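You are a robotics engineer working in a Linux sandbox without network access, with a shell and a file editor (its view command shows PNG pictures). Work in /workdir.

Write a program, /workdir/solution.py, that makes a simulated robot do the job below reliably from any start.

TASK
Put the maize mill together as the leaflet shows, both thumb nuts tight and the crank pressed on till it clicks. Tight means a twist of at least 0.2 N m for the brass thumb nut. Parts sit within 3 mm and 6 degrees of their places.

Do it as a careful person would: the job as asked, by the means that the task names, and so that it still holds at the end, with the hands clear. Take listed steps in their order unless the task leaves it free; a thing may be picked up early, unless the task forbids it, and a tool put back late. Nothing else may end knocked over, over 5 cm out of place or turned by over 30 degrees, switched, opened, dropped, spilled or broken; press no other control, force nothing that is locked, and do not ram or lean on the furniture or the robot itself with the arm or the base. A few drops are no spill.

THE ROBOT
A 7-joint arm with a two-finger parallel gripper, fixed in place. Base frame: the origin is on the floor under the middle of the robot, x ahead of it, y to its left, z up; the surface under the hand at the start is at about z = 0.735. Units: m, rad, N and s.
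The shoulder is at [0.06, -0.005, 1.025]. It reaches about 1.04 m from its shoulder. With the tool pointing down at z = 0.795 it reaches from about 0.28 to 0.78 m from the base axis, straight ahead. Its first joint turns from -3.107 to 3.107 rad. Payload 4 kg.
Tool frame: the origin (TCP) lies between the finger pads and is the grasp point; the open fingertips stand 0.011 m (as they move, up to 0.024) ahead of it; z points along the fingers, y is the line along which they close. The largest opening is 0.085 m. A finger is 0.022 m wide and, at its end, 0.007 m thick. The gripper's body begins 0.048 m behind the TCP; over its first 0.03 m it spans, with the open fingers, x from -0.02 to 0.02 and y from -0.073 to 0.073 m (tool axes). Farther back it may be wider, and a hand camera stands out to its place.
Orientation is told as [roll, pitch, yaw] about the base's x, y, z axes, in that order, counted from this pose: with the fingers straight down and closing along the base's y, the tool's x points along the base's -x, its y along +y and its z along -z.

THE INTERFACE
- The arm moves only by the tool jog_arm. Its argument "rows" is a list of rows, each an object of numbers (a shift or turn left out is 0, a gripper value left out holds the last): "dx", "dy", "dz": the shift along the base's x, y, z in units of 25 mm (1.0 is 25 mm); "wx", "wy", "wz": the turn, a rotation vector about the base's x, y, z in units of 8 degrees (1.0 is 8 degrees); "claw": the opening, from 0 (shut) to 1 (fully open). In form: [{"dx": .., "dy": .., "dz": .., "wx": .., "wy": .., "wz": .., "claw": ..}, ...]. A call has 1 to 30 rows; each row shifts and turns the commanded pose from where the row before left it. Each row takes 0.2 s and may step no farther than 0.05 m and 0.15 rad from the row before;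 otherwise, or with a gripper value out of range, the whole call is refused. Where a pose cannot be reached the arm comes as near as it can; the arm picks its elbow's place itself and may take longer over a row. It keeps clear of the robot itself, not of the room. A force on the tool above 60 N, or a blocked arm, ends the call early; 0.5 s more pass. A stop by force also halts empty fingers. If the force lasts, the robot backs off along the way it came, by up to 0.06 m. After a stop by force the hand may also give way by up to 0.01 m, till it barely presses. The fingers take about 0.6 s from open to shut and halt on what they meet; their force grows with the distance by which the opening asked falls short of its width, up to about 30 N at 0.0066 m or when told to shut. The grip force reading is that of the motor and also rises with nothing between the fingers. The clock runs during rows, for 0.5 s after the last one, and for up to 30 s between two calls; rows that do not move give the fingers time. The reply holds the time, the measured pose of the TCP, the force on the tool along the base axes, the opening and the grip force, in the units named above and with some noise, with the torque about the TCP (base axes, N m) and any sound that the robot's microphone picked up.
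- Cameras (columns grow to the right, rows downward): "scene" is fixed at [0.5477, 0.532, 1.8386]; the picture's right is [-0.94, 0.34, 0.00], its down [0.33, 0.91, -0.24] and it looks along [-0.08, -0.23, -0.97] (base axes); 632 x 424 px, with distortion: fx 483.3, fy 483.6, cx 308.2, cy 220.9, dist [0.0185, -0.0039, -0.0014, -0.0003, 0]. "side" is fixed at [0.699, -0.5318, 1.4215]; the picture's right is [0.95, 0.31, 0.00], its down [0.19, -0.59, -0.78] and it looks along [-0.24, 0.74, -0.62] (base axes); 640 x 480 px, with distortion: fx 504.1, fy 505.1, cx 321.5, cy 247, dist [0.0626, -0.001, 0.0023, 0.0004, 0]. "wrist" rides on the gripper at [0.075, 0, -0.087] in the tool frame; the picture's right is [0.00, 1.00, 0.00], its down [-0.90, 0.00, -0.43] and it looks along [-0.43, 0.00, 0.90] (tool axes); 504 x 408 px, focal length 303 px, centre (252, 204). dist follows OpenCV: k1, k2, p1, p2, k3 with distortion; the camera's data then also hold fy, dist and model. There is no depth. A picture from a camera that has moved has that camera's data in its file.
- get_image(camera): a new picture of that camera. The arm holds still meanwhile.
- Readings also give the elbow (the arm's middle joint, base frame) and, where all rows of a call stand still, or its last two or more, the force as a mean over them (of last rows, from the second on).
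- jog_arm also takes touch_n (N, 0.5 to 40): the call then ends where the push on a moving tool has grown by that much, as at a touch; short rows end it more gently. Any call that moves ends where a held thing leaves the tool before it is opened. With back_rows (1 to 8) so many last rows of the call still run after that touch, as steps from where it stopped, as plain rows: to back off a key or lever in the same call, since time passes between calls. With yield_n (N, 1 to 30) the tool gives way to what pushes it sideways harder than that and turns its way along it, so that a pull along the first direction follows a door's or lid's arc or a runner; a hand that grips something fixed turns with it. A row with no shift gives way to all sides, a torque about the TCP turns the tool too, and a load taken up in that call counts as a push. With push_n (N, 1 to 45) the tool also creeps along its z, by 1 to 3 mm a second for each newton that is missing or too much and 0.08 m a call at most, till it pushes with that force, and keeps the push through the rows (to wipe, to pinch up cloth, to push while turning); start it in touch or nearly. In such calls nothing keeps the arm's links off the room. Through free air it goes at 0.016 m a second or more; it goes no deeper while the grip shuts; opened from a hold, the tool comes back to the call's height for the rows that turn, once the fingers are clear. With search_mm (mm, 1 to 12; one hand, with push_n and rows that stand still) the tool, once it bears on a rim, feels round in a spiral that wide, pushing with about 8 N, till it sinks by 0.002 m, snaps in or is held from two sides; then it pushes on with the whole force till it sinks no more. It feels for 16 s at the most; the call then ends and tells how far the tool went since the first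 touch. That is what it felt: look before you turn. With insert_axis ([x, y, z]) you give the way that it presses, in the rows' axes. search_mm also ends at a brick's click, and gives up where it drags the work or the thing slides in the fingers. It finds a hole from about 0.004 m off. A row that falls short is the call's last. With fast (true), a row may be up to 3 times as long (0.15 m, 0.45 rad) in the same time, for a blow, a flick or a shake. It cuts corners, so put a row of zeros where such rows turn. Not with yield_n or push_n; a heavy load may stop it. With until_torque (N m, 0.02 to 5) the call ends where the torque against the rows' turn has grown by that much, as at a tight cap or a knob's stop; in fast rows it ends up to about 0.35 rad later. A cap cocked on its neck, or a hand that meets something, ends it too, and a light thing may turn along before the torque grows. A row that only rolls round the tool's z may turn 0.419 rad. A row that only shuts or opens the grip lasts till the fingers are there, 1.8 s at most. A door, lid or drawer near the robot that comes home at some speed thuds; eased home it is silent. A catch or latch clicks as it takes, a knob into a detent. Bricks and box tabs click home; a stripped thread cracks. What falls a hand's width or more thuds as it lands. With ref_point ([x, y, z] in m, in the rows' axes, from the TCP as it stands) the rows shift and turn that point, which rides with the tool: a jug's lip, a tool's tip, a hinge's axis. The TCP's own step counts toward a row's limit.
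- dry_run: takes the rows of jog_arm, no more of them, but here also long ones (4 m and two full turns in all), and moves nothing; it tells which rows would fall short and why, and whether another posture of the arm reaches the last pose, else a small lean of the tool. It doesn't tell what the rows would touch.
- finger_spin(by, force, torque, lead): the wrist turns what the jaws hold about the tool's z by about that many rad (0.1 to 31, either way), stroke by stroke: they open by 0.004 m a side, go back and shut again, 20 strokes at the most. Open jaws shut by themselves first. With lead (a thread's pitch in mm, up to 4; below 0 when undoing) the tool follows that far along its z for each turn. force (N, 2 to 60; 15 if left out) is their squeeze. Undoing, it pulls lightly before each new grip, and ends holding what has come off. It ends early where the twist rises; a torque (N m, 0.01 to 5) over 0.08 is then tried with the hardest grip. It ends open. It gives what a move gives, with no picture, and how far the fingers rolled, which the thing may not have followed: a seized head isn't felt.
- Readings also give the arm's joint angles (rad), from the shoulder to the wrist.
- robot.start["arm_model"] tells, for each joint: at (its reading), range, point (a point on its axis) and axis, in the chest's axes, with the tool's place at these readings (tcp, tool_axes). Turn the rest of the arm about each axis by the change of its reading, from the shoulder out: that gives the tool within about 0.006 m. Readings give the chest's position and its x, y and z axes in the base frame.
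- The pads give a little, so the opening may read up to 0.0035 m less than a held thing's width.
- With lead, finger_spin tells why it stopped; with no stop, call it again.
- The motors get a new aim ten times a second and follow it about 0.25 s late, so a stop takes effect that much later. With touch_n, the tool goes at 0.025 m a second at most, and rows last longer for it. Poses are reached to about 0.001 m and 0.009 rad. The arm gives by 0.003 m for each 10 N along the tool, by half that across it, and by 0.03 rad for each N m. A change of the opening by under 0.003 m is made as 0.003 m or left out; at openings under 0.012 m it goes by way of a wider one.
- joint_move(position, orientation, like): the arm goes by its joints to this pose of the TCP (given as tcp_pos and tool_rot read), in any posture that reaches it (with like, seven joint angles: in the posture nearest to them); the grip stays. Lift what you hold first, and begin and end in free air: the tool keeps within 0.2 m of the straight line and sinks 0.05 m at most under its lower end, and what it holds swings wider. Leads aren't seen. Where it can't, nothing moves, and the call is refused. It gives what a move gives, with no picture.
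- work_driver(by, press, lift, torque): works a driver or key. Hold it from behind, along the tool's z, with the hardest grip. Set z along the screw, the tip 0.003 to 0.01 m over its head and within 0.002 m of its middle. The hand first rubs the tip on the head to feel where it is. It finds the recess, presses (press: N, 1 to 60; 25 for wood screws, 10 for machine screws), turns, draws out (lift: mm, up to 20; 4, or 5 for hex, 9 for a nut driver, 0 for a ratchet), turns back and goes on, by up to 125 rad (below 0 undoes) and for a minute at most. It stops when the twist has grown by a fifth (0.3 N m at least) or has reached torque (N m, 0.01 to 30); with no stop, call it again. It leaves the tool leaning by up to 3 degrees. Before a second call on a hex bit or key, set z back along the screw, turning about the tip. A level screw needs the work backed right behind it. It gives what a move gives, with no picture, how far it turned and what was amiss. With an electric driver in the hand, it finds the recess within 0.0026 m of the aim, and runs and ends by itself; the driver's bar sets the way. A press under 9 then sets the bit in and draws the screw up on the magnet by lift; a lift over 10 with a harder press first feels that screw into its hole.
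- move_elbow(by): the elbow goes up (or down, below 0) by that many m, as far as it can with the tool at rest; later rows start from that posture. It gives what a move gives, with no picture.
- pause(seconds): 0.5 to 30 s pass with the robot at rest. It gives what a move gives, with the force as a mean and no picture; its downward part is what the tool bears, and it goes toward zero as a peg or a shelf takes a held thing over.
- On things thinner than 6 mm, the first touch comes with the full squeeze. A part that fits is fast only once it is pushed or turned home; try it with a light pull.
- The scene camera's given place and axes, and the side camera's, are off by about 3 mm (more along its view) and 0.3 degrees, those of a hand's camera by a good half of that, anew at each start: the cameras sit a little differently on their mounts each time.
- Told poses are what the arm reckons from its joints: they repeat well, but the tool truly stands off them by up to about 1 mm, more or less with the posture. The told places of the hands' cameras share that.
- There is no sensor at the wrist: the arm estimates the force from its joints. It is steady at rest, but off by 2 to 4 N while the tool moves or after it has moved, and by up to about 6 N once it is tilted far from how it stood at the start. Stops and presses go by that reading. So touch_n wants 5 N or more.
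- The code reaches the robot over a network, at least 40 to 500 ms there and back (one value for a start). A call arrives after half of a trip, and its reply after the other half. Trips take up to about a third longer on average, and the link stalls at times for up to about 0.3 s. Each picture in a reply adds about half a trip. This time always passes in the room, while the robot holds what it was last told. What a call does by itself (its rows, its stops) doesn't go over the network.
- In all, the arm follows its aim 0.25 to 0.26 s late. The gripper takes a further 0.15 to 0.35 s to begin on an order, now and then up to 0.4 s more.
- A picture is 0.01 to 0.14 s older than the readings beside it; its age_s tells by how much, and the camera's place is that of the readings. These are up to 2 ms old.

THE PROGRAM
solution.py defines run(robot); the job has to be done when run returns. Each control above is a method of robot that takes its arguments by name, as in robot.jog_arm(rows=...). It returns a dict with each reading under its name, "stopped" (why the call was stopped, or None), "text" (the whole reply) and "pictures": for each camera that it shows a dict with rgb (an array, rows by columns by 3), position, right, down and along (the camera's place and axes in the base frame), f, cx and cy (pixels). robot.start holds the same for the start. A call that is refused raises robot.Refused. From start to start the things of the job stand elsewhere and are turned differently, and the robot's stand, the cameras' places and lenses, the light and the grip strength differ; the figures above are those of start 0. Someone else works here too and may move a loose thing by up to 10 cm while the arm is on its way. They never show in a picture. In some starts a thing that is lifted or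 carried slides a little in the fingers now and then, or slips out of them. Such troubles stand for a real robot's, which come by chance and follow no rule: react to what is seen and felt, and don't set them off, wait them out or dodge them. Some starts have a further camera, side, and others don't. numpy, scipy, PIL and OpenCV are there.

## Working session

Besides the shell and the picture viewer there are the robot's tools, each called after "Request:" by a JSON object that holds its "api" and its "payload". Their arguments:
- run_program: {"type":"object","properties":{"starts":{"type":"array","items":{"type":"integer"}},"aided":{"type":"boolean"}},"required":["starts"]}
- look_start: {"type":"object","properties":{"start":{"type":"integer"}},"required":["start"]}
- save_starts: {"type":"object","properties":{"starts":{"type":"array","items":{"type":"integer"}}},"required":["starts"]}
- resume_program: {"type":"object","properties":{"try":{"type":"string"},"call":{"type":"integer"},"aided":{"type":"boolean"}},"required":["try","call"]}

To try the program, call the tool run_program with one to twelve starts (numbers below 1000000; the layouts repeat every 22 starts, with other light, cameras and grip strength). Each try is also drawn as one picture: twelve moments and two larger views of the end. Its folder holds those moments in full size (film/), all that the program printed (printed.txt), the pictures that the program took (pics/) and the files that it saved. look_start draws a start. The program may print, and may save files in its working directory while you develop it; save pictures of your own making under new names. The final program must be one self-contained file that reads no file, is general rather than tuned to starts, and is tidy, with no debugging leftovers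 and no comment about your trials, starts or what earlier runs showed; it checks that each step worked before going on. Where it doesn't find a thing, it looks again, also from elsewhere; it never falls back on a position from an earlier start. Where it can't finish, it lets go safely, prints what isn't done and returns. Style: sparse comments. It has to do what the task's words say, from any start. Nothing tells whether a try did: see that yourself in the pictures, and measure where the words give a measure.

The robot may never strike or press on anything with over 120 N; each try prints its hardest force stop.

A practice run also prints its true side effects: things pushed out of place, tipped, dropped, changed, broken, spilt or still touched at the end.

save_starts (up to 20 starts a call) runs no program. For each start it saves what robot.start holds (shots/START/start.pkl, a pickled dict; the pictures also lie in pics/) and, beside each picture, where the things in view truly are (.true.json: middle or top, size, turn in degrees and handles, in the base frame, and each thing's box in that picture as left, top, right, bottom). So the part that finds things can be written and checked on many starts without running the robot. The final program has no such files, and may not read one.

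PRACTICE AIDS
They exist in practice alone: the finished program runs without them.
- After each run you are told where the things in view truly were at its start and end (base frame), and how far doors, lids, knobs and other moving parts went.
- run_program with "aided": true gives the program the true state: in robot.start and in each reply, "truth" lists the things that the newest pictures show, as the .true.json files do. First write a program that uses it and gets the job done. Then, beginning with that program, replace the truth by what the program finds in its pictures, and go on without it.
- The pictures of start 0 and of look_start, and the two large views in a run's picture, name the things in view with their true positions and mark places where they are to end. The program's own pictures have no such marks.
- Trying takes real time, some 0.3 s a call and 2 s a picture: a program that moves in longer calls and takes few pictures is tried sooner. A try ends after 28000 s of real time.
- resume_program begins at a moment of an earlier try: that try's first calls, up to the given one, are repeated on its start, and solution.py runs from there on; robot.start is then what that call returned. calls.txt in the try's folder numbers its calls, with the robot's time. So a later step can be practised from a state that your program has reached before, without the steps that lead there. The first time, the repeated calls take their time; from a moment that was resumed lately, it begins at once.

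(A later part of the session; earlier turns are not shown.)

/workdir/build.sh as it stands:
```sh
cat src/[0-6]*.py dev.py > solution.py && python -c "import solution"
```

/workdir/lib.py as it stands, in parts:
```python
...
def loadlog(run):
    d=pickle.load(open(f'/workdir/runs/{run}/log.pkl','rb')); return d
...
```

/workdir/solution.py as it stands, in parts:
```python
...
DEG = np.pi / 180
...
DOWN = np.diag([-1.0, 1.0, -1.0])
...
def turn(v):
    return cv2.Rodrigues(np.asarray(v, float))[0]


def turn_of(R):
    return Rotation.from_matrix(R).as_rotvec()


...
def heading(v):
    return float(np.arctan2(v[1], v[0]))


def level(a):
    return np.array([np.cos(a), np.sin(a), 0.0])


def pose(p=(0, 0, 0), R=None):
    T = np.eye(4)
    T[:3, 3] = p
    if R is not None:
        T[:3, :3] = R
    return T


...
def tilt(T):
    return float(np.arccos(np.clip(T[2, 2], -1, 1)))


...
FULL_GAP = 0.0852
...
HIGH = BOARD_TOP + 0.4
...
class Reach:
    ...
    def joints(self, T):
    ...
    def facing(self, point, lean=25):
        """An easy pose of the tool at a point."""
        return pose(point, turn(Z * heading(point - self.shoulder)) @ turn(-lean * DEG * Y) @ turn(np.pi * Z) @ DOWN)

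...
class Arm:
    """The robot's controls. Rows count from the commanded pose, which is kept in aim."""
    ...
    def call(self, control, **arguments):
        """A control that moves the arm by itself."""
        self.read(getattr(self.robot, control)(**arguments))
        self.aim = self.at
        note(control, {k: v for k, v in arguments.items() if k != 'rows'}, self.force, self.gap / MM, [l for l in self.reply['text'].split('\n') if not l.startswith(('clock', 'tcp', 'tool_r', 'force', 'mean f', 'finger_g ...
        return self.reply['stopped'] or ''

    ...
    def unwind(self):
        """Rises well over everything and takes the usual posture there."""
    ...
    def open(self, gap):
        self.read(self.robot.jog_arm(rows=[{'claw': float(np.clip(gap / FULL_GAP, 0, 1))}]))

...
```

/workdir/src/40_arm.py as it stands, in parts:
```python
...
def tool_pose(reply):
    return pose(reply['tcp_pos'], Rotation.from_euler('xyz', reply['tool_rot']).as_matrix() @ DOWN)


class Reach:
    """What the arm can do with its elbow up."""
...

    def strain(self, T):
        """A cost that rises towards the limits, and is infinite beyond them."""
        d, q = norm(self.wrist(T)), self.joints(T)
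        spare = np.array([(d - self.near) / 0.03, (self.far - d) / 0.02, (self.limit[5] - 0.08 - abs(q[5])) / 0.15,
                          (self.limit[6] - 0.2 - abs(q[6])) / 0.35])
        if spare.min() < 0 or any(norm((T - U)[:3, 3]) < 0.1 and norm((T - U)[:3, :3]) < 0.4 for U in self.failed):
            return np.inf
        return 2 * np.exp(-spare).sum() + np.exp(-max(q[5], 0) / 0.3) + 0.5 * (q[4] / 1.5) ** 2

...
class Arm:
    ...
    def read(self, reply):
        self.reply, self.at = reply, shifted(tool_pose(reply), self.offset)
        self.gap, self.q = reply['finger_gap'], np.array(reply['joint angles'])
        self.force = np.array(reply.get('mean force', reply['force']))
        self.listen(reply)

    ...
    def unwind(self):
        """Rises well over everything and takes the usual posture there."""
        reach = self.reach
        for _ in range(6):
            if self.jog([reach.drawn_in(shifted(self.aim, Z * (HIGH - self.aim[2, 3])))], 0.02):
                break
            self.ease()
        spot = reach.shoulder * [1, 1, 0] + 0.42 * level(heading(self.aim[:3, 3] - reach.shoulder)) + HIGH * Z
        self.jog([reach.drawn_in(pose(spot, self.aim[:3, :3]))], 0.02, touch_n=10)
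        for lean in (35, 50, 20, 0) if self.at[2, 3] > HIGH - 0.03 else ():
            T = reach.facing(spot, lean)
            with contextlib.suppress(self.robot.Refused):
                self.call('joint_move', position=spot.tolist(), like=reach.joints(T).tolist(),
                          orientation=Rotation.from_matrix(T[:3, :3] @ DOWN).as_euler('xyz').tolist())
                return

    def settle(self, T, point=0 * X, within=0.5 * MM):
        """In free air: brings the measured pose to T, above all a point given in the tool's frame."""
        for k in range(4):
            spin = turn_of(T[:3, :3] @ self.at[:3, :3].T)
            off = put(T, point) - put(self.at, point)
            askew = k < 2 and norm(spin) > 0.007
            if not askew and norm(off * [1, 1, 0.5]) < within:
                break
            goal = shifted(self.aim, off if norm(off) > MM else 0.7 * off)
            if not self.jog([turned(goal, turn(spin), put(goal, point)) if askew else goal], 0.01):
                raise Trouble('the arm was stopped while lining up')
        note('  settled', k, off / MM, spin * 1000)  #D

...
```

Request:
{"api": "resume_program", "payload": {"try": "020_start140", "call": 48}}

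```text
start 140: the program ran to its end; ended at 142 s after 10 calls; force stops 0; side effects: mill ring is still touched; picture: runs/022_start140/film.png
truly, at the start (base frame, m): mill foot middle [0.443, 0.418, 0.843], turned -45.0 degrees; enamel meal cup middle [0.195, 0.416, 0.769], turned -34.0 degrees; mill chamber middle [0.257, 0.76, 0.758], turned 33.0 degrees; grinding ring middle [0.161, 0.533, 0.759], turned -20.0 degrees; mill spindle middle [0.787, 0.217, 0.813], turned -45.0 degrees; grinding cone middle [0.067, 0.566, 0.769], turned 53.0 degrees; mill hopper middle [0.584, 0.293, 0.772], turned -61.0 degrees; mill bridge middle [0.668, 0.147, 0.755], turned -40.0 degrees; short mill pillar middle [0.357, 0.291, 0.775], turned -60.0 degrees; long mill pillar middle [0.253, 0.589, 0.785], turned -45.0 degrees; short mill pillar middle [0.281, 0.36, 0.775], turned 117.0 degrees; long mill pillar middle [0.162, 0.682, 0.785], turned -45.0 degrees; mill crank middle [0.557, 0.128, 0.756], turned 162.0 degrees; brass thumb nut middle [0.754, 0.248, 0.751], turned 173.0 degrees; brass thumb nut middle [0.475, 0.256, 0.751], turned 163.0 degrees; mill parts board middle [0.428, 0.404, 0.745], turned -45.0 degrees
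truly, at the end (base frame, m): mill foot middle [0.443, 0.418, 0.843], turned -45.0 degrees; enamel meal cup middle [0.195, 0.416, 0.769], turned -34.0 degrees; mill chamber middle [0.257, 0.76, 0.758], turned 33.0 degrees; grinding ring middle [0.139, 0.415, 1.13], turned 27.0 degrees; mill spindle middle [0.787, 0.217, 0.813], turned -45.0 degrees; grinding cone middle [0.067, 0.566, 0.769], turned 53.0 degrees; mill hopper middle [0.584, 0.293, 0.772], turned -61.0 degrees; mill bridge middle [0.668, 0.147, 0.755], turned -40.0 degrees; short mill pillar middle [0.357, 0.291, 0.775], turned -60.0 degrees; long mill pillar middle [0.253, 0.589, 0.785], turned -45.0 degrees; short mill pillar middle [0.281, 0.36, 0.775], turned 117.0 degrees; long mill pillar middle [0.162, 0.682, 0.785], turned -45.0 degrees; mill crank middle [0.557, 0.128, 0.756], turned 162.0 degrees; brass thumb nut middle [0.754, 0.248, 0.751], turned 173.0 degrees; brass thumb nut middle [0.475, 0.256, 0.751], turned 163.0 degrees
start p [0.14 0.52 0.82] lean 43 q [ 2.01  0.74  0.33  2.09 -1.45 -0.43  3.04] elb [-0.055, 0.26, 1.3351] ["out of reach, approached as far as the arm can: row 25 (row 25: the arm would meet the robot's body; short by 0.001 m and 0.052 rad)"]
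  halted reach [ 0.8  2.  -3.2] [ 2.01  0.74  0.33  2.09 -1.45 -0.44  3.04] [   0.1    0.  -324.1]
  halted reach [-0.2  1.1 -2.6] [ 0.94  0.87 -1.46  1.91 -1.54 -1.62  3.06] [  -0.3    0.6 -155.9]
end p [0.13 0.41 1.14] lean 40 q [ 0.53  0.62 -2.03  1.85 -1.89 -1.7   2.71] elb [0.2748, 0.108, 1.3701] []
```

```bash
cd /workdir && cat runs/022_start140/calls.txt | tail -12; cat > exp4.py <<'E'
def note(*a): print(*[np.round(x,2) if isinstance(x,np.ndarray) else x for x in a])
def run(robot):
    import pickle
    np.set_printoptions(precision=2, suppress=True, linewidth=200)
    st = dict(robot.start)
    log = pickle.load(open('/workdir/runs/020_start140/log.pkl','rb'))['log']
    if 'arm_model' not in st:
        st['arm_model'] = log[0][2]['arm_model']
    class R: pass
    def jm(**k):
        try:
            return robot.joint_move(**k)
        except robot.Refused as e:
            print('refused', np.round(k['like'],2), e); raise
    r = R(); r.start = st; r.jog_arm = robot.jog_arm; r.joint_move = jm; r.Refused = robot.Refused; r.move_elbow = robot.move_elbow
    arm = Arm(r); reach = arm.reach
    def tell(s): print(s, 'p', arm.at[:3,3], 'lean', round(180 - tilt(arm.at)/DEG), 'q', arm.q, 'nom', reach.joints(arm.at), 'elb', arm.reply['elbow'], [l for l in arm.reply['text'].split('\n') if 'reach' in l])
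    tell('start')
    arm.unwind()
    tell('end')
    arm.call('move_elbow', by=0.2); tell('elbow')
    def go(T, like):
        try:
            arm.call('joint_move', position=T[:3,3].tolist(), like=list(map(float, like)), orientation=Rotation.from_matrix(T[:3, :3] @ DOWN).as_euler('xyz').tolist()); tell('OK'); return True
        except robot.Refused: return False
    h = heading(arm.aim[:3, 3] - reach.shoulder)
    for rr, z, lean in [(0.42, HIGH, 35), (0.5, HIGH, 35), (0.55, HIGH, 60), (0.5, HIGH+0.1, 60), (0.6, HIGH+0.1, 90), (0.6, HIGH, 30)]:
        spot = reach.shoulder * [1, 1, 0] + rr * level(h) + z * Z
        T = reach.facing(spot, lean)
        print(rr, z, lean)
        if go(T, reach.joints(T)): break
E
cat src/[0-4]*.py exp4.py > solution.py
```

```text
43 114.8 s jog_arm
44 116.5 s jog_arm
45 118.0 s jog_arm
46 118.1 s get_image
47 119.4 s jog_arm
48 126.2 s jog_arm
49 127.0 s jog_arm
50 128.5 s jog_arm
51 133.5 s jog_arm
52 135.1 s jog_arm
53 137.2 s jog_arm
54 141.9 s jog_arm
```

Request:
{"api": "resume_program", "payload": {"try": "020_start140", "call": 48}}

```text
start 140: the program ran to its end; ended at 156 s after 16 calls; force stops 0; side effects: mill ring is still touched; picture: runs/023_start140/film.png
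truly, at the start (base frame, m): mill foot middle [0.443, 0.418, 0.843], turned -45.0 degrees; enamel meal cup middle [0.195, 0.416, 0.769], turned -34.0 degrees; mill chamber middle [0.257, 0.76, 0.758], turned 33.0 degrees; grinding ring middle [0.161, 0.533, 0.759], turned -20.0 degrees; mill spindle middle [0.787, 0.217, 0.813], turned -45.0 degrees; grinding cone middle [0.067, 0.566, 0.769], turned 53.0 degrees; mill hopper middle [0.584, 0.293, 0.772], turned -61.0 degrees; mill bridge middle [0.668, 0.147, 0.755], turned -40.0 degrees; short mill pillar middle [0.357, 0.291, 0.775], turned -60.0 degrees; long mill pillar middle [0.253, 0.589, 0.785], turned -45.0 degrees; short mill pillar middle [0.281, 0.36, 0.775], turned 117.0 degrees; long mill pillar middle [0.162, 0.682, 0.785], turned -45.0 degrees; mill crank middle [0.557, 0.128, 0.756], turned 162.0 degrees; brass thumb nut middle [0.754, 0.248, 0.751], turned 173.0 degrees; brass thumb nut middle [0.475, 0.256, 0.751], turned 163.0 degrees; mill parts board middle [0.428, 0.404, 0.745], turned -45.0 degrees
truly, at the end (base frame, m): mill foot middle [0.443, 0.418, 0.843], turned -45.0 degrees; enamel meal cup middle [0.195, 0.416, 0.769], turned -34.0 degrees; mill chamber middle [0.257, 0.76, 0.758], turned 33.0 degrees; grinding ring middle [0.156, 0.609, 1.236], turned -9.0 degrees; mill spindle middle [0.787, 0.217, 0.813], turned -45.0 degrees; grinding cone middle [0.067, 0.566, 0.769], turned 53.0 degrees; mill hopper middle [0.584, 0.293, 0.772], turned -61.0 degrees; mill bridge middle [0.668, 0.147, 0.755], turned -40.0 degrees; short mill pillar middle [0.357, 0.291, 0.775], turned -60.0 degrees; long mill pillar middle [0.253, 0.589, 0.785], turned -45.0 degrees; short mill pillar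 middle [0.281, 0.36, 0.775], turned 117.0 degrees; long mill pillar middle [0.162, 0.682, 0.785], turned -45.0 degrees; mill crank middle [0.557, 0.128, 0.756], turned 162.0 degrees; brass thumb nut middle [0.754, 0.248, 0.751], turned 173.0 degrees; brass thumb nut middle [0.475, 0.256, 0.751], turned 163.0 degrees; meter cupboard door middle [0.453, 0.876, 1.18], turned to 0.0 degrees (shut 0.0, open 105.0)
truly, parts that move: meter cupboard door turns from 0 (shut) to 105 (open) degrees: 0 at the start, 0 to 0 on the way, 0 at the end
.01  0.74  0.33  2.09 -1.45 -0.43  3.04] nom [ 1.79  0.72  0.    2.07  1.68  0.65 -0.03] elb [-0.055, 0.26, 1.3351] ["out of reach, approached as far as the arm can: row 25 (row 25: the arm would meet the robot's body; short by 0.001 m and 0.052 rad)"]
  halted reach [ 0.9  2.  -3.1] [ 2.01  0.74  0.33  2.09 -1.45 -0.44  3.04] [   0.1    0.  -324.1]
  halted reach [-0.3  1.2 -2.7] [ 0.94  0.87 -1.46  1.91 -1.54 -1.62  3.06] [  -0.3    0.4 -156.1]
refused [ 1.42 -0.16  0.    1.87 -0.    0.82 -0.  ] it found no way there; nothing moved
refused [ 1.42 -0.29  0.    2.13 -0.    0.42 -0.  ] it found no way there; nothing moved
refused [ 1.42 -0.    0.    1.61 -0.    1.19  0.  ] it found no way there; nothing moved
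refused [ 1.42  0.26  0.    1.25 -0.    1.64 -0.  ] it found no way there; nothing moved
end p [0.13 0.41 1.14] lean 40 q [ 0.53  0.62 -2.02  1.85 -1.9  -1.7   2.71] nom [ 1.82 -0.09  0.    1.86  0.66  1.02  0.06] elb [0.2731, 0.1079, 1.3709] []
move_elbow {'by': 0.2} [ 0.   0.6 -2. ] 46.4 ['ft_torque: [-0.26, 0.19, 0.08]', 'grasp_force: 30.0', 'out of reach, approached as far as the arm can: row 1']
elbow p [0.13 0.41 1.14] lean 40 q [ 0.02  0.22 -1.98  1.85 -2.24 -1.17  3.02] nom [ 1.82 -0.09  0.    1.86  0.66  1.02  0.07] elb [0.146, -0.013, 1.437] ['out of reach, approached as far as the arm can: row 1']
0.42 1.1440000000000001 35
refused [ 1.42 -0.16  0.    1.87 -0.    0.82  0.  ] it found no way there; nothing moved
0.5 1.1440000000000001 35
refused [1.42 0.03 0.   1.7  0.   0.81 0.  ] it found no way there; nothing moved
0.55 1.1440000000000001 60
refused [1.42 0.01 0.   2.05 0.   0.04 0.  ] it found no way there; nothing moved
0.5 1.2440000000000002 60
refused [ 1.42 -0.19  0.    1.89  0.    0.4  -0.  ] it found no way there; nothing moved
0.6 1.2440000000000002 90
joint_move {'position': [0.15407197927925737, 0.5911366313581353, 1.2440000000000002], 'like': [1.4216237336304614, 0.1120961851138661, 0.0, 2.1441155993041185, 0.0, -0.6854154576230881, 0.0], 'orientation': [1.7199689199593315, 1.5707963267948966, 0.0]} [ 0.   0.3 -2.1] 46.4 ['ft_torque: [-0.08, 0.35, 0.19]', 'grasp_force: 29.8']
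OK p [0.15 0.59 1.24] lean 90 q [ 1.42  0.11  0.01  2.15  0.03 -0.68 -0.02] nom [ 1.43  0.11  0.    2.14 -0.01 -0.68  0.01] elb [0.0719, 0.043, 1.443] []
```

```bash
cd /workdir && python - <<'E'
p='src/40_arm.py'; s=open(p).read()
s=s.replace('''    def strain(self, T):''','''    def tool(self, q):
        T = pose(self.shoulder)
        for axis, angle, length in zip((Z, Y, -Z, Y, -Z, Y, -Z), q, (0, self.upper, 0, self.fore, 0, self.hand, 0)):
            T = T @ pose(R=turn(axis * angle)) @ pose(length * Z)
        return T @ pose(R=turn(np.pi * Z))

    def strain(self, T):''')
old=s[s.index("        for lean in (35, 50, 20, 0)"):s.index("    def settle(")]
new='''        usual = reach.joints(reach.facing(spot, 35))
        for share in (1, 0.25, 0.33, 0.5, 1, 0.5, 1) if self.at[2, 3] > HIGH - 0.03 else ():
            q = self.q + share * (usual - self.q)
            T = reach.tool(q)
            with contextlib.suppress(self.robot.Refused):
                self.call('joint_move', position=np.r_[T[:2, 3], max(T[2, 3], HIGH)].tolist(), like=q.tolist(),
                          orientation=Rotation.from_matrix(T[:3, :3] @ DOWN).as_euler('xyz').tolist())
                if share == 1:
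                    return

'''
s=s.replace(old,new); open(p,'w').write(s)
E
sh build.sh; python - <<'E'
from lib import *
np.set_printoptions(precision=3,suppress=True)
d=loadlog('020_start118'); R=Reach(d['log'][0][2])
for i in (0,5,20,43,51,136,151,154):
    r=d['log'][i][2]
    if 'joint angles' not in r: continue
    T=tool_pose(r); U=R.tool(r['joint angles']); print((T-U)[:3,3], turn_of(T[:3,:3]@U[:3,:3].T))
E
python - <<'E'
s=open('/workdir/exp4.py').read()
s=s[:s.index("    arm.call('move_elbow'")]
open('/workdir/exp4.py','w').write(s)
E
cat src/[0-4]*.py exp4.py > solution.py
```

```text
[-0.01   0.004  0.004] [-0.001 -0.001  0.001]
[0.001 0.003 0.003] [-0.001 -0.001  0.   ]
[0.001 0.004 0.002] [ 0.001  0.    -0.001]
[ 0.001  0.007 -0.003] [ 0.    -0.002 -0.   ]
[ 0.002  0.005 -0.001] [-0.001  0.003 -0.001]
[ 0.006 -0.011  0.012] [ 0.001 -0.    -0.   ]
[ 0.002 -0.012  0.011] [ 0.001 -0.     0.001]
```

Request:
{"api": "resume_program", "payload": {"try": "020_start140", "call": 48}}

```text
start 140: the program ran to its end; ended at 155 s after 11 calls; force stops 0; side effects: mill ring is still touched; picture: runs/024_start140/film.png
truly, at the start (base frame, m): mill foot middle [0.443, 0.418, 0.843], turned -45.0 degrees; enamel meal cup middle [0.195, 0.416, 0.769], turned -34.0 degrees; mill chamber middle [0.257, 0.76, 0.758], turned 33.0 degrees; grinding ring middle [0.161, 0.533, 0.759], turned -20.0 degrees; mill spindle middle [0.787, 0.217, 0.813], turned -45.0 degrees; grinding cone middle [0.067, 0.566, 0.769], turned 53.0 degrees; mill hopper middle [0.584, 0.293, 0.772], turned -61.0 degrees; mill bridge middle [0.668, 0.147, 0.755], turned -40.0 degrees; short mill pillar middle [0.357, 0.291, 0.775], turned -60.0 degrees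; long mill pillar middle [0.253, 0.589, 0.785], turned -45.0 degrees; short mill pillar middle [0.281, 0.36, 0.775], turned 117.0 degrees; long mill pillar middle [0.162, 0.682, 0.785], turned -45.0 degrees; mill crank middle [0.557, 0.128, 0.756], turned 162.0 degrees; brass thumb nut middle [0.754, 0.248, 0.751], turned 173.0 degrees; brass thumb nut middle [0.475, 0.256, 0.751], turned 163.0 degrees; mill parts board middle [0.428, 0.404, 0.745], turned -45.0 degrees
truly, at the end (base frame, m): mill foot middle [0.443, 0.418, 0.843], turned -45.0 degrees; enamel meal cup middle [0.195, 0.416, 0.769], turned -34.0 degrees; mill chamber middle [0.257, 0.76, 0.758], turned 33.0 degrees; grinding ring middle [0.127, 0.416, 1.126], turned -9.0 degrees; mill spindle middle [0.787, 0.217, 0.813], turned -45.0 degrees; grinding cone middle [0.067, 0.566, 0.769], turned 53.0 degrees; mill hopper middle [0.584, 0.293, 0.772], turned -61.0 degrees; mill bridge middle [0.668, 0.147, 0.755], turned -40.0 degrees; short mill pillar middle [0.357, 0.291, 0.775], turned -60.0 degrees; long mill pillar middle [0.253, 0.589, 0.785], turned -45.0 degrees; short mill pillar middle [0.281, 0.36, 0.775], turned 117.0 degrees; long mill pillar middle [0.162, 0.682, 0.785], turned -45.0 degrees; mill crank middle [0.557, 0.128, 0.756], turned 162.0 degrees; brass thumb nut middle [0.754, 0.248, 0.751], turned 173.0 degrees; brass thumb nut middle [0.475, 0.256, 0.751], turned 163.0 degrees
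start p [0.14 0.52 0.82] lean 43 q [ 2.01  0.74  0.33  2.09 -1.45 -0.43  3.04] nom [ 1.79  0.72  0.    2.07  1.68  0.65 -0.03] elb [-0.055, 0.26, 1.3351] ["out of reach, approached as far as the arm can: row 25 (row 25: the arm would meet the robot's body; short by 0.001 m and 0.052 rad)"]
  halted reach [ 0.9  2.  -3.1] [ 2.01  0.74  0.33  2.09 -1.45 -0.44  3.04] [   0.1    0.  -324.1]
  halted reach [-0.3  1.2 -2.7] [ 0.94  0.87 -1.46  1.91 -1.54 -1.62  3.06] [  -0.3    0.4 -156.1]
refused [ 1.42 -0.16  0.    1.87  0.    0.82  0.  ] it found no way there; nothing moved
joint_move {'position': [0.058474290523596484, 0.5945794618245253, 1.2059471868873528], 'like': [0.7510972727005039, 0.4207649018766484, -1.51425, 1.853782559537321, -1.42275, -1.0673656075660247, 2.0355], 'orientation': [0.9382241153192162, 0.8847199697550763, -0.8294534470111711]} [ 1.  -0.1 -1.9] 46.4 ['ft_torque: [-0.14, 0.14, 0.3]', 'grasp_force: 30.0']
joint_move {'position': [-0.03037743562985047, 0.6384914779323996, 1.2505903074217333], 'like': [1.003038399964665, 0.21557967047717586, -0.94336, 1.8455829785892635, -0.9540799999999999, -0.39924260198715256, 1.3600999999999999], 'orientation': [0.9914348314792697, 1.183501043400062, -0.4764813996349285]} [ 0.4  0.6 -0.6] 46.4 ['ft_torque: [-0.37, 0.39, 0.16]', 'grasp_force: 29.8']
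joint_move {'position': [-0.023119861134738635, 0.573355520906681, 1.1992186061883672], 'like': [1.2136945454010077, 0.03552980375329673, -0.4625, 1.8510651190746419, -0.46, 0.21926878486795054, 0.6735], 'orientation': [0.2661948073901957, 1.0457755713643744, -1.041015020075735]} [ 1.1 -0.3 -1.1] 46.4 ['ft_torque: [-0.15, 0.33, 0.34]', 'grasp_force: 30.5']
joint_move {'position': [0.12658707285610152, 0.413245188974967, 1.1440000000000001], 'like': [1.4233890908020153, -0.16494039249340653, 0.0, 1.8711302381492836, 0.0, 0.8245375697359011, 0.0], 'orientation': [0.0, 0.6108652381980151, -1.7182035627877772]} [ 0.1 -0.1 -2.1] 46.4 ['ft_torque: [-0.11, 0.22, 0.13]', 'grasp_force: 30.2']
end p [0.13 0.41 1.14] lean 35 q [ 1.37 -0.17 -0.02  1.88 -0.03  0.82  0.05] nom [ 1.42 -0.17  0.    1.88 -0.    0.82  0.  ] elb [0.0513, -0.071, 1.4391] []
```

```bash
cd /workdir && cat > exp5.py <<'E'
def note(*a): pass
def run(robot):
    np.set_printoptions(precision=2, suppress=True, linewidth=200)
    arm = Arm(robot)
    q = arm.q
    arm.open(FULL_GAP); arm.unwind()
    print(q, '->', arm.q, arm.at[:3,3], arm.reply['clock'])
E
cat src/[0-4]*.py exp5.py > solution.py; cat src/35_find.py
```

```text
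# ---------------------------------------------------------------- finding things

class Map:
    """A level grid onto which pictures are laid; its columns run along the frame's x."""

    def __init__(self, frame, half_x, half_y, cell):
        self.frame, self.cell = frame, cell
        self.size = np.ceil(np.array([half_x, half_y]) / cell / 4).astype(int) * 8

    def place(self, column, row, z):
        xy = (np.stack([column, row], -1) - (self.size - 1) / 2) * self.cell
        return put(self.frame, np.concatenate([xy, 0 * xy[..., :1]], -1)) * [1, 1, 0] + z * Z

    def lay(self, view, image, z):
        """The image as if all of it lay at height z, and where it has something to show."""
        coarse = np.meshgrid(*(np.arange(-4.5, n + 8, 8) for n in self.size))
        uv = np.clip(view.project(self.place(*coarse, z)), -2000, 3000).astype(np.float32)
        uv = cv2.resize(uv, None, fx=8, fy=8)[8:-8, 8:-8]
        return cv2.remap(image, uv, None, cv2.INTER_LINEAR), cv2.remap(view.clear(), uv, None, cv2.INTER_NEAREST)

    def rise(self, views, shade, z, cap):
        """The mean gradient over the views of a colour measure, its size limited to cap."""
        total, count = 0, 0.5
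        for view in views:
            laid, shown = self.lay(view, shade(view.rgb.astype(np.float32) + 8), z)
            shown = cv2.erode(shown, np.ones((5, 5)))
            laid = cv2.GaussianBlur(laid, (0, 0), 1)
            g = np.dstack([cv2.Scharr(laid, cv2.CV_32F, *d, scale=1 / 32) for d in ((1, 0), (0, 1))])
            total += g * (shown / np.sqrt((g * g).sum(2) + cap ** 2))[..., None]
            count += shown
        return total / np.sqrt(count)[..., None]

    def match(self, field, P, V):
        """For each cell: the sum over points P (from that cell) of the field along their vectors V."""
        at = P[:, :2] / self.cell
        half = np.ceil(np.abs(at).max(0)).astype(int) + 1
        kernel = np.zeros((2, 2 * half[1] + 1, 2 * half[0] + 1), np.float32)
        low = np.floor(at).astype(int)
        for corner in itertools.product((0, 1), (0, 1)):
            column, row = (low + corner + half).T
            for k in (0, 1):
                np.add.at(kernel[k], (row, column), V[:, k] * (1 - np.abs(low + corner - at)).prod(1))
        return sum(cv2.filter2D(np.ascontiguousarray(field[..., k]), -1, kernel[k], borderType=cv2.BORDER_CONSTANT)
                   for k in (0, 1))

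    def best(self, field, P, V, yaws, z):
        """The level pose at which points with vectors match the field best."""
        found = []
        for yaw in yaws:
            R = turn(Z * yaw)
            _, score, _, cell = cv2.minMaxLoc(self.match(field, P @ R.T, V @ R.T))
            found.append((score, pose(self.place(*cell, z), self.frame[:3, :3] @ R)))
        return max(found, key=lambda f: f[0])[1]


def find_board(views):
    """The board is yellower than the table. Its y points away from the robot."""
    grid = Map(pose(0.3 * X), 0.85, 1.05, 6 * MM)
    field = grid.rise(views, lambda c: np.clip(c[..., 1] / c[..., 0], 0, 1) * (c[..., 2] < 0.8 * c[..., 1] + 8),
                      BOARD_TOP, 0.006)
    top = BOARD.edge[:, 2] > -MM / 10
    P, V = BOARD.edge[top], np.cross(Z, BOARD.along[top])
    V = -V * np.sign((P * V).sum(1))[:, None]
    T = grid.best(field, P, V, np.arange(0, 180, 1.5) * DEG, BOARD_TOP)
    return T if T[:3, 1] @ T[:3, 3] > 0 else T @ pose(R=turn(Z * np.pi))


def find_leaflet(views, board):
    """By its white lower edge behind the board; the pose's z runs up the sheet."""
    grid = Map(board @ pose(0.26 * Y), 0.75, 0.14, 3 * MM)
    field = grid.rise(views, lambda c: np.clip(c[..., 2] / c[..., 0], 0, 1), TABLE, 0.025)
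    P = np.linspace(-X, X, 100) * LEAFLET_WIDTH / 2
    return grid.best(field, P, Y + 0 * P, np.arange(-25, 25, 1.0) * DEG, TABLE) @ pose(R=turn(-LEAFLET_LEAN * X))


def greenness(rgb):
    c = cv2.GaussianBlur(rgb.astype(np.float32), (0, 0), 0.6) + 4
    return np.clip((c[..., 1] / c[..., 0] - 1) / 0.12, 0, 1) * np.clip((c[..., 1] / c[..., 2] - 0.98) / 0.06, 0, 1)


def colour_match(kind, T, views):
    """From 0 to 1: how much of the part has its kind's colour, against the wood round it."""
    skin, middle = kind.shape.skin, put(T, kind.shape.middle)
    P = put(T, skin[::len(skin) // 200 + 1])
    around = middle + np.array([level(a) for a in steps(0, 2 * np.pi, 0.2)]) * (kind.shape.radius + 15 * MM)
    shares = []
    for view in views:
        own, wood = (sample(view.rgb, uv[sample(view.clear(), uv) > 0.9]) + 6.0
                     for uv in (view.project(P), view.project(around)))
        wood = wood[(wood[:, 0] > wood[:, 1]) & (wood[:, 1] > 1.1 * wood[:, 2])]
        if len(own) > len(P) / 2 and len(wood) > 5:
            r, g, b = (own / np.median(wood, axis=0)).T
            shares.append(np.mean({'green': own[:, 1] > 1.05 * own[:, 0], 'brass': b < 0.75 * g, 'dark': g < 0.5,
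                                   'pale': (b > 1.3 * r) & (own[:, 1] < 1.1 * own[:, 0])}[kind.colour]))
    return min(np.mean(shares) / kind.coloured[0 if abs(T[2, 2]) > 0.5 else -1], 1) if shares else 0.5


def resting(shape, R):
    """The pose in which the shape, turned by R, rests with its middle over the origin."""
    return pose(-(R @ shape.middle) * [1, 1, 0] - Z * (shape.skin @ R[2]).min(), R)


class Search:
    """Looks for shapes over a stretch of the table, by how well all views agree on their edges."""
    LAYER = 3 * MM

    def __init__(self, views, frame, half_x, half_y, green):
        self.grid, self.views, self.layers = Map(frame, half_x, half_y, (3 if green else 1.6) * MM), views, {}
        self.fields = []
        for view in views:
            field = edge_field(np.dstack([100 * greenness(view.rgb)] * 2), 1) if green else view.field
            size = np.linalg.norm(field, axis=2, keepdims=True)
            pixels = self.grid.cell * view.f[0] / (view.eye[2] - BOARD_TOP)
            field = cv2.GaussianBlur(field * size / (size ** 2 + 0.05 ** 2), (0, 0), 0.6 * pixels)
            c, s = level(-2 * heading(frame[:3, :3].T @ view.camera[:3, 0]))[:2]
            self.fields.append(field @ np.array([[c, -s], [-s, -c]], np.float32))

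    def layer(self, k):
        if k not in self.layers:
            laid = [self.grid.lay(v, f, TABLE + k * self.LAYER) for v, f in zip(self.views, self.fields)]
            self.layers[k] = (sum(f * shown[..., None] for f, shown in laid)
                              / (sum(shown for _, shown in laid) + 0.7)[..., None]).astype(np.float16)
        return self.layers[k].astype(np.float32)

    def peaks(self, shape, rest, yaws, floors, count):
        """The likeliest poses; floors gives each height that it may rest at with the cells where it may."""
        P, D = shape.outline(put(inv(rest), Z))
        P, D = put(rest, P), D @ rest[:3, :3].T
        flat = np.abs(D[:, 2]) < 0.75
        P, angle = P[flat], np.arctan2(D[flat, 0], -D[flat, 1])
        k = np.round(P[:, 2] / self.LAYER).astype(int)
        shares = np.bincount(k) / len(k)
        main = [n for n, share in enumerate(shares) if share > 0.1 or shares[shares > share].sum() < 0.55]
        scores, poses = [], []
        for yaw, (floor, allowed) in itertools.product(yaws, floors):
            R, V = turn(Z * yaw), np.c_[np.cos(2 * (angle + yaw)), np.sin(2 * (angle + yaw))]
            base = round((floor - TABLE) / self.LAYER)
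            scores.append(allowed * sum(self.grid.match(self.layer(base + n), P[k == n] @ R.T, V[k == n]) for n in main))
            poses.append((floor, pose(R=self.grid.frame[:3, :3] @ R) @ rest))
        which, score = np.argmax(scores, axis=0), np.max(scores, axis=0)
        found = []
        for _ in range(count):
            _, top, _, cell = cv2.minMaxLoc(score)
            if top <= 0:
                break
            floor, T = poses[which[cell[::-1]]]
            found.append((top / np.isin(k, main).sum(), shifted(T, self.grid.place(*cell, floor))))
            cv2.circle(score, cell, int(max(0.4 * shape.radius, 0.012) / self.grid.cell), 0, -1)
        return found


class Slab:
    """The board or the mill's foot, as something to rest on."""

    def __init__(self, T, size, top):
        self.T, self.half, self.top = T, np.array(size) / 2, top

    def beyond(self, P):
        return (np.abs(put(inv(self.T), P)[..., :2]) - self.half).max(-1)


def slabs_of(board, things=()):
    return [Slab(board, BOARD_SIZE, BOARD_TOP)] + [Slab(T, FOOT_SIZE, FOOT_TOP) for kind, T in things if kind is FOOT]


def clearance(slabs, P):
    return np.min([P[..., 2] - TABLE] + [np.maximum(s.beyond(P), P[..., 2] - s.top) for s in slabs], axis=0)


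def floor_under(slabs, P):
    return np.max([np.where(s.beyond(P) < 0, s.top, TABLE) for s in slabs], axis=0)


def flattened(kind, T, slabs):
    """The nearest pose in which the part stands or lies flat."""
    R = T[:3, :3] @ turn(X * np.pi * (kind.flips and T[2, 2] < 0))
    angle = min(np.abs([0, 180 * kind.overturns, *kind.lying]), key=lambda a: abs(tilt(R) - a * DEG))
    R = swing(R[:, 2], level(heading(R[:, 2])) * np.sin(angle * DEG) + Z * np.cos(angle * DEG)) @ R
    if angle % 180 and kind.period:
        R = swing(R[:, 0], unit(np.cross(Z, R[:, 2])) * np.sign(np.cross(Z, R[:, 2]) @ R[:, 0])) @ R
    middle = put(T, kind.shape.middle)
    return shifted(resting(kind.shape, R), [*middle[:2], floor_under(slabs, middle)])


def leaning(kind, T, slabs):
    """Poses near T in which the part leans on a slab's edge."""
    middle, poses = put(T, kind.shape.middle), []
    for slab, below in zip(slabs, (TABLE, BOARD_TOP)):
        at = put(inv(slab.T), middle)[:2]
        i = np.argmax(np.abs(at) - slab.half)
        for angle in kind.leaning if abs(slab.beyond(middle)) < kind.shape.radius else ():
            angle = min(abs(angle) * (slab.top - below) / (BOARD_TOP - TABLE), 70)
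            R = turn(np.cross(Z, slab.T[:3, i]) * np.sign(at[i]) * angle * DEG) @ upright(T)[:3, :3]
            U = shifted(resting(kind.shape, R), middle * [1, 1, 0])
            skin = put(U, kind.shape.skin)
            poses.append(shifted(U, Z * (floor_under(slabs, skin) - skin[:, 2]).max()))
    return poses


def fit_resting(kind, T, views, slabs, others, wide):
    """The likeliest pose of a loose part near T. Its score counts how well the part could rest so."""
    shape, centre = kind.shape, put(T, kind.shape.middle)
    reaches = (6, 4, 3, 2, 1.3, 1)
    free = fit(shape, T, views, [4, 4, 3, 5, 5, 6], others, reaches)
    if wide and free.score < 0.7:
        starts = leaning(kind, T, slabs)
        if free.score > 0.3:
            starts += [turned(T, turn(12 * DEG * level(a)), centre) for a in steps(0, 2 * np.pi, 1.5)]
        if free.score > 0.25 and abs(T[2, 2]) < 0.5:
            starts += [free.T @ pose(Z * d) for d in (-0.012, 0.012)]
        tried = [fit(shape, U, views, [5, 5, 5, 12, 12, 10], others, reaches[1:5]) for U in starts]
        free = fit(shape, max([free, *tried], key=lambda f: f.score).T, views, [3, 3, 3, 8, 8, 8], others, reaches[3:])
    fits = [free] + [fit(shape, flattened(kind, U, slabs), views, [3, 3, 0.7, 0.2, 0.2, 5], others, reaches[2:])
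                     for U in (free.T, T)[:1 + wide]]
    for found in fits:
        gap = clearance(slabs, put(found.T, shape.skin)).min() / MM
        found.score -= 0.04 * (found is free) + 0.02 * max(-gap - 2, min(gap - 2, 4), 0)
    return max(fits, key=lambda f: f.score)


def locate(kind, T, views, slabs, others=(), wide=False):
    """As fit_resting; a wide search also tries the part end for end."""
    fits = [fit_resting(kind, T, views, slabs, others, wide)]
    if wide and fits[0].score > 0.25 and not kind.flips and (kind.overturns or abs(T[2, 2]) < 0.3):
        fits.append(fit_resting(kind, fits[0].T @ kind.flip, views, slabs, others, wide))
        note('     cand ends', kind.name, [(round(float(f.score), 2), round(tilt(f.T) / DEG)) for f in fits])  #D
    return max(fits, key=lambda f: f.score + 0.06 * (f.T[2, 2] < -0.5))  # upside down, more edges have to be found


def by_lugs(T, views):
    """The ring's pose, turned to where its lugs are seen."""
    return max((fit(LUGS, T @ pose(R=turn(Z * a)), views, [0, 0, 0, 0, 0, 1.5], [(RING.shape, T @ pose(R=turn(Z * a)))], (1.3,))
                for a in np.arange(0, 180, 4) * DEG), key=lambda f: f.score).T


def overlap(kind, T, other, U):
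    """Whether two parts would take up the same room; resting on the foot does not count."""
    if norm(put(T, kind.shape.middle) - put(U, other.shape.middle)) > kind.shape.radius + other.shape.radius:
        return False
    gaps = cKDTree(put(U, other.shape.skin)).query(put(T, kind.shape.skin) + 5 * MM * Z * (other is FOOT))[0]
    return (gaps < 3 * MM).mean() > 0.06


def find_parts(views, wanted, board, leaflet, known, least):
    """Finds parts of the wanted kinds, apart from the known ones. Gives (kind, pose) for those of enough merit."""
    slabs, others, pool = slabs_of(board, known), [(k.shape, U) for k, U in known], []
    searches = {green: Search(views, board, 0.58, 0.3, green) for green in {k.colour == 'green' for k in wanted}}
    on_foot = [(Search(views, slab.T, 0.12, 0.08, False), [(slab.top, slab, -1, 0.02)]) for slab in slabs[1:] if wanted]
    on_wood = [(BOARD_TOP, slabs[0], -1, 0.02), (TABLE, slabs[0], -0.01, 1)]

    def off_leaflet(P):
        sheet = put(inv(leaflet), P * [1, 1, 0] + TABLE * Z)
        return (np.abs(sheet[..., 0]) > LEAFLET_WIDTH / 2 + 0.01) | (sheet[..., 2] < -0.005)

    def floors(search, zones, taken):
        """For each zone (a height, and a stretch beyond a slab's edge): its height and its free cells."""
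        cells = search.grid.place(*np.meshgrid(*(np.arange(n) for n in search.grid.size)), TABLE)
        skins = np.vstack([np.zeros((1, 3))] + [put(U, k.shape.skin) for k, U in taken])
        for height, slab, inner, outer in zones:
            low = cKDTree(skins[np.abs(skins[:, 2] - height - 0.033) < 0.03, :2])
            free = low.query(cells[..., :2], distance_upper_bound=0.006)[0] > 0.005
            yield height, free & off_leaflet(cells) & (slab.beyond(cells) > inner) & (slab.beyond(cells) < outer)

    def propose(kind, tilts, taken):
        for search, zones in [(searches[kind.colour == 'green'], on_wood), *on_foot]:
            free = list(floors(search, zones, taken))
            for angle in tilts:
                period = kind.period if angle % 180 == 0 else np.pi if kind.flips else 2 * np.pi
                yaws = np.arange(0, period, min(0.009 / kind.shape.radius, 0.5)) if period else [0]
                rest = resting(kind.shape, turn(angle * DEG * X))
                for agreement, T in search.peaks(kind.shape, rest, yaws, free, wanted.count(kind) + 2 * len(zones)):
                    if colour_match(kind, T, views) > 0.15 and not any(overlap(kind, T, k, U) for k, U in taken):
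                        weigh(kind, T, kind.faint * bool(angle) + 0.2 * (agreement - 0.3))

    def weigh(kind, T, bonus):
        found = locate(kind, T, views, slabs, others, wide=True)
        merit = found.score + bonus + 0.3 * (colour_match(kind, found.T, views) - 1)
        pool.append((kind, found.T, merit * off_leaflet(put(found.T, kind.shape.middle))))
        note('     cand', kind.name, round(tilt(T) / DEG), bonus, found.score, merit, put(found.T, kind.shape.middle) / MM, tilt(found.T) / DEG)  #D

    def choose(enough):
        chosen = []
        for kind, T, merit in sorted(pool, key=lambda c: -c[2]):
            if (merit > enough and sum(k is kind for k, _ in chosen) < wanted.count(kind)
                    and not any(overlap(kind, T, k, U) or overlap(k, U, kind, T) for k, U in [*chosen, *known])):
                chosen.append((kind, T))
                if enough < 0.6: note('found', kind.name, merit, put(T, kind.shape.middle), tilt(T) / DEG)  #D
        return chosen

    kinds = list(dict.fromkeys(wanted))
    for kind in kinds:
        propose(kind, [0], known)
    sure = choose(0.62)
    for kind in kinds:
        if sum(k is kind for k, _ in sure) < wanted.count(kind) or kind is CRANK:
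            tilts = kind.lying + kind.leaning + (180,) * kind.overturns
            propose(kind, tilts, known + [(k, U) for k, U in sure if k is not CRANK])
    return choose(least)
```

Request:
{"api": "run_program", "payload": {"starts": [116,127,115]}}

```text
start 116: the program ran to its end; ended at 13 s after 4 calls; force stops 0; side effects: none; picture: runs/025_start116/film.png
truly, at the start (base frame, m): mill foot middle [0.469, 0.021, 0.843], turned -128.0 degrees; enamel meal cup middle [0.633, 0.106, 0.769], turned 95.0 degrees; mill chamber middle [0.723, 0.313, 0.757], turned 160.0 degrees; grinding ring middle [0.384, 0.303, 0.759], turned 103.0 degrees; mill spindle middle [0.663, -0.365, 0.813], turned -90.0 degrees; grinding cone middle [0.378, 0.437, 0.769], turned 92.0 degrees; mill hopper middle [0.677, -0.047, 0.772], turned 179.0 degrees; mill bridge middle [0.569, -0.272, 0.755], turned -8.0 degrees; short mill pillar middle [0.354, 0.388, 0.766], turned 74.0 degrees; long mill pillar middle [0.543, 0.275, 0.785], turned -90.0 degrees; short mill pillar middle [0.374, 0.186, 0.775], turned 26.0 degrees; long mill pillar middle [0.543, 0.405, 0.785], turned -90.0 degrees; mill crank middle [0.575, -0.146, 0.756], turned 10.0 degrees; brass thumb nut middle [0.358, -0.139, 0.744], turned -87.0 degrees; brass thumb nut middle [0.697, -0.262, 0.751], turned 158.0 degrees; mill parts board middle [0.538, 0.02, 0.745], turned -90.0 degrees
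truly, at the end (base frame, m): mill foot middle [0.469, 0.021, 0.843], turned -128.0 degrees; enamel meal cup middle [0.633, 0.106, 0.769], turned 95.0 degrees; mill chamber middle [0.723, 0.313, 0.757], turned 160.0 degrees; grinding ring middle [0.384, 0.303, 0.759], turned 103.0 degrees; mill spindle middle [0.663, -0.365, 0.813], turned -90.0 degrees; grinding cone middle [0.378, 0.437, 0.769], turned 92.0 degrees; mill hopper middle [0.677, -0.047, 0.772], turned 179.0 degrees; mill bridge middle [0.569, -0.272, 0.755], turned -8.0 degrees; short mill pillar middle [0.354, 0.388, 0.766], turned 74.0 degrees; long mill pillar middle [0.543, 0.275, 0.785], turned -90.0 degrees; short mill pillar middle [0.374, 0.186, 0.775], turned 26.0 degrees; long mill pillar middle [0.543, 0.405, 0.785], turned -90.0 degrees; mill crank middle [0.575, -0.146, 0.756], turned 10.0 degrees; brass thumb nut middle [0.358, -0.139, 0.744], turned -87.0 degrees; brass thumb nut middle [0.697, -0.262, 0.751], turned 158.0 degrees; mill parts board middle [0.538, 0.02, 0.745], turned -90.0 degrees
[ 2.14 -0.75  1.38  1.53  0.75  1.73  2.46] -> [-0.02 -0.15  0.05  1.86  0.02  0.83 -0.02] [ 0.48 -0.04  1.14] 12.7

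start 127: the program ran to its end; ended at 12 s after 4 calls; force stops 0; side effects: none; picture: runs/025_start127/film.png
truly, at the start (base frame, m): mill foot middle [0.574, 0.11, 0.843], turned 4.0 degrees; enamel meal cup middle [0.763, 0.19, 0.769], turned 105.0 degrees; mill chamber middle [0.769, 0.411, 0.758], turned -2.0 degrees; grinding ring middle [0.502, 0.351, 0.759], turned -65.0 degrees; mill spindle middle [0.728, -0.314, 0.813], turned -90.0 degrees; grinding cone middle [0.446, 0.489, 0.769], turned -46.0 degrees; mill hopper middle [0.703, -0.129, 0.772], turned -90.0 degrees; mill bridge middle [0.614, -0.254, 0.755], turned -154.0 degrees; short mill pillar middle [0.496, 0.208, 0.775], turned 52.0 degrees; long mill pillar middle [0.607, 0.326, 0.785], turned -90.0 degrees; short mill pillar middle [0.686, 0.481, 0.775], turned -161.0 degrees; long mill pillar middle [0.606, 0.456, 0.785], turned -90.0 degrees; mill crank middle [0.428, -0.328, 0.752], turned -90.0 degrees; brass thumb nut middle [0.515, -0.03, 0.751], turned 75.0 degrees; brass thumb nut middle [0.526, -0.105, 0.751], turned -19.0 degrees; mill parts board middle [0.602, 0.071, 0.745], turned -90.0 degrees
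truly, at the end (base frame, m): mill foot middle [0.574, 0.11, 0.843], turned 4.0 degrees; enamel meal cup middle [0.763, 0.19, 0.769], turned 105.0 degrees; mill chamber middle [0.769, 0.411, 0.758], turned -2.0 degrees; grinding ring middle [0.502, 0.351, 0.759], turned -65.0 degrees; mill spindle middle [0.728, -0.314, 0.813], turned -90.0 degrees; grinding cone middle [0.446, 0.489, 0.769], turned -46.0 degrees; mill hopper middle [0.703, -0.129, 0.772], turned -90.0 degrees; mill bridge middle [0.614, -0.254, 0.755], turned -154.0 degrees; short mill pillar middle [0.496, 0.208, 0.775], turned 52.0 degrees; long mill pillar middle [0.607, 0.326, 0.785], turned -90.0 degrees; short mill pillar middle [0.686, 0.481, 0.775], turned -161.0 degrees; long mill pillar middle [0.606, 0.456, 0.785], turned -90.0 degrees; mill crank middle [0.428, -0.328, 0.752], turned -90.0 degrees; brass thumb nut middle [0.515, -0.03, 0.751], turned 75.0 degrees; brass thumb nut middle [0.526, -0.105, 0.751], turned -19.0 degrees; mill parts board middle [0.602, 0.071, 0.745], turned -90.0 degrees
[ 2.16 -0.74  1.37  1.51  0.74  1.75  2.45] -> [-0.02 -0.15  0.04  1.86  0.02  0.83 -0.02] [ 0.48 -0.03  1.14] 12.3

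start 115: the program ran to its end; ended at 13 s after 4 calls; force stops 0; side effects: none; picture: runs/025_start115/film.png
truly, at the start (base frame, m): mill foot middle [0.535, -0.013, 0.843], turned 90.0 degrees; enamel meal cup middle [0.709, 0.051, 0.769], turned -174.0 degrees; mill chamber middle [0.687, 0.315, 0.758], turned 161.0 degrees; grinding ring middle [0.458, 0.238, 0.759], turned 81.0 degrees; mill spindle middle [0.657, -0.419, 0.813], turned -91.0 degrees; grinding cone middle [0.438, 0.393, 0.769], turned -27.0 degrees; mill hopper middle [0.637, -0.234, 0.772], turned -91.0 degrees; mill bridge middle [0.528, -0.362, 0.755], turned -152.0 degrees; short mill pillar middle [0.477, 0.158, 0.775], turned 17.0 degrees; long mill pillar middle [0.553, 0.223, 0.785], turned -91.0 degrees; short mill pillar middle [0.627, -0.011, 0.775], turned 86.0 degrees; long mill pillar middle [0.556, 0.353, 0.785], turned -91.0 degrees; mill crank middle [0.348, -0.029, 0.756], turned 84.0 degrees; brass thumb nut middle [0.403, -0.444, 0.751], turned -97.0 degrees; brass thumb nut middle [0.396, -0.256, 0.751], turned -59.0 degrees
truly, at the end (base frame, m): mill foot middle [0.535, -0.013, 0.843], turned 90.0 degrees; enamel meal cup middle [0.709, 0.051, 0.769], turned -174.0 degrees; mill chamber middle [0.687, 0.315, 0.758], turned 161.0 degrees; grinding ring middle [0.458, 0.238, 0.759], turned 81.0 degrees; mill spindle middle [0.657, -0.419, 0.813], turned -91.0 degrees; grinding cone middle [0.438, 0.393, 0.769], turned -27.0 degrees; mill hopper middle [0.637, -0.234, 0.772], turned -91.0 degrees; mill bridge middle [0.528, -0.362, 0.755], turned -152.0 degrees; short mill pillar middle [0.477, 0.158, 0.775], turned 17.0 degrees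; long mill pillar middle [0.553, 0.223, 0.785], turned -91.0 degrees; short mill pillar middle [0.627, -0.011, 0.775], turned 86.0 degrees; long mill pillar middle [0.556, 0.353, 0.785], turned -91.0 degrees; mill crank middle [0.348, -0.029, 0.756], turned 84.0 degrees; brass thumb nut middle [0.403, -0.444, 0.751], turned -97.0 degrees; brass thumb nut middle [0.396, -0.256, 0.751], turned -59.0 degrees
[ 0.53  0.39 -0.16  1.36  0.06  1.39  2.44] -> [ 0.64 -0.17  0.01  1.87 -0.02  0.83  0.04] [0.4  0.25 1.14] 13.2
```

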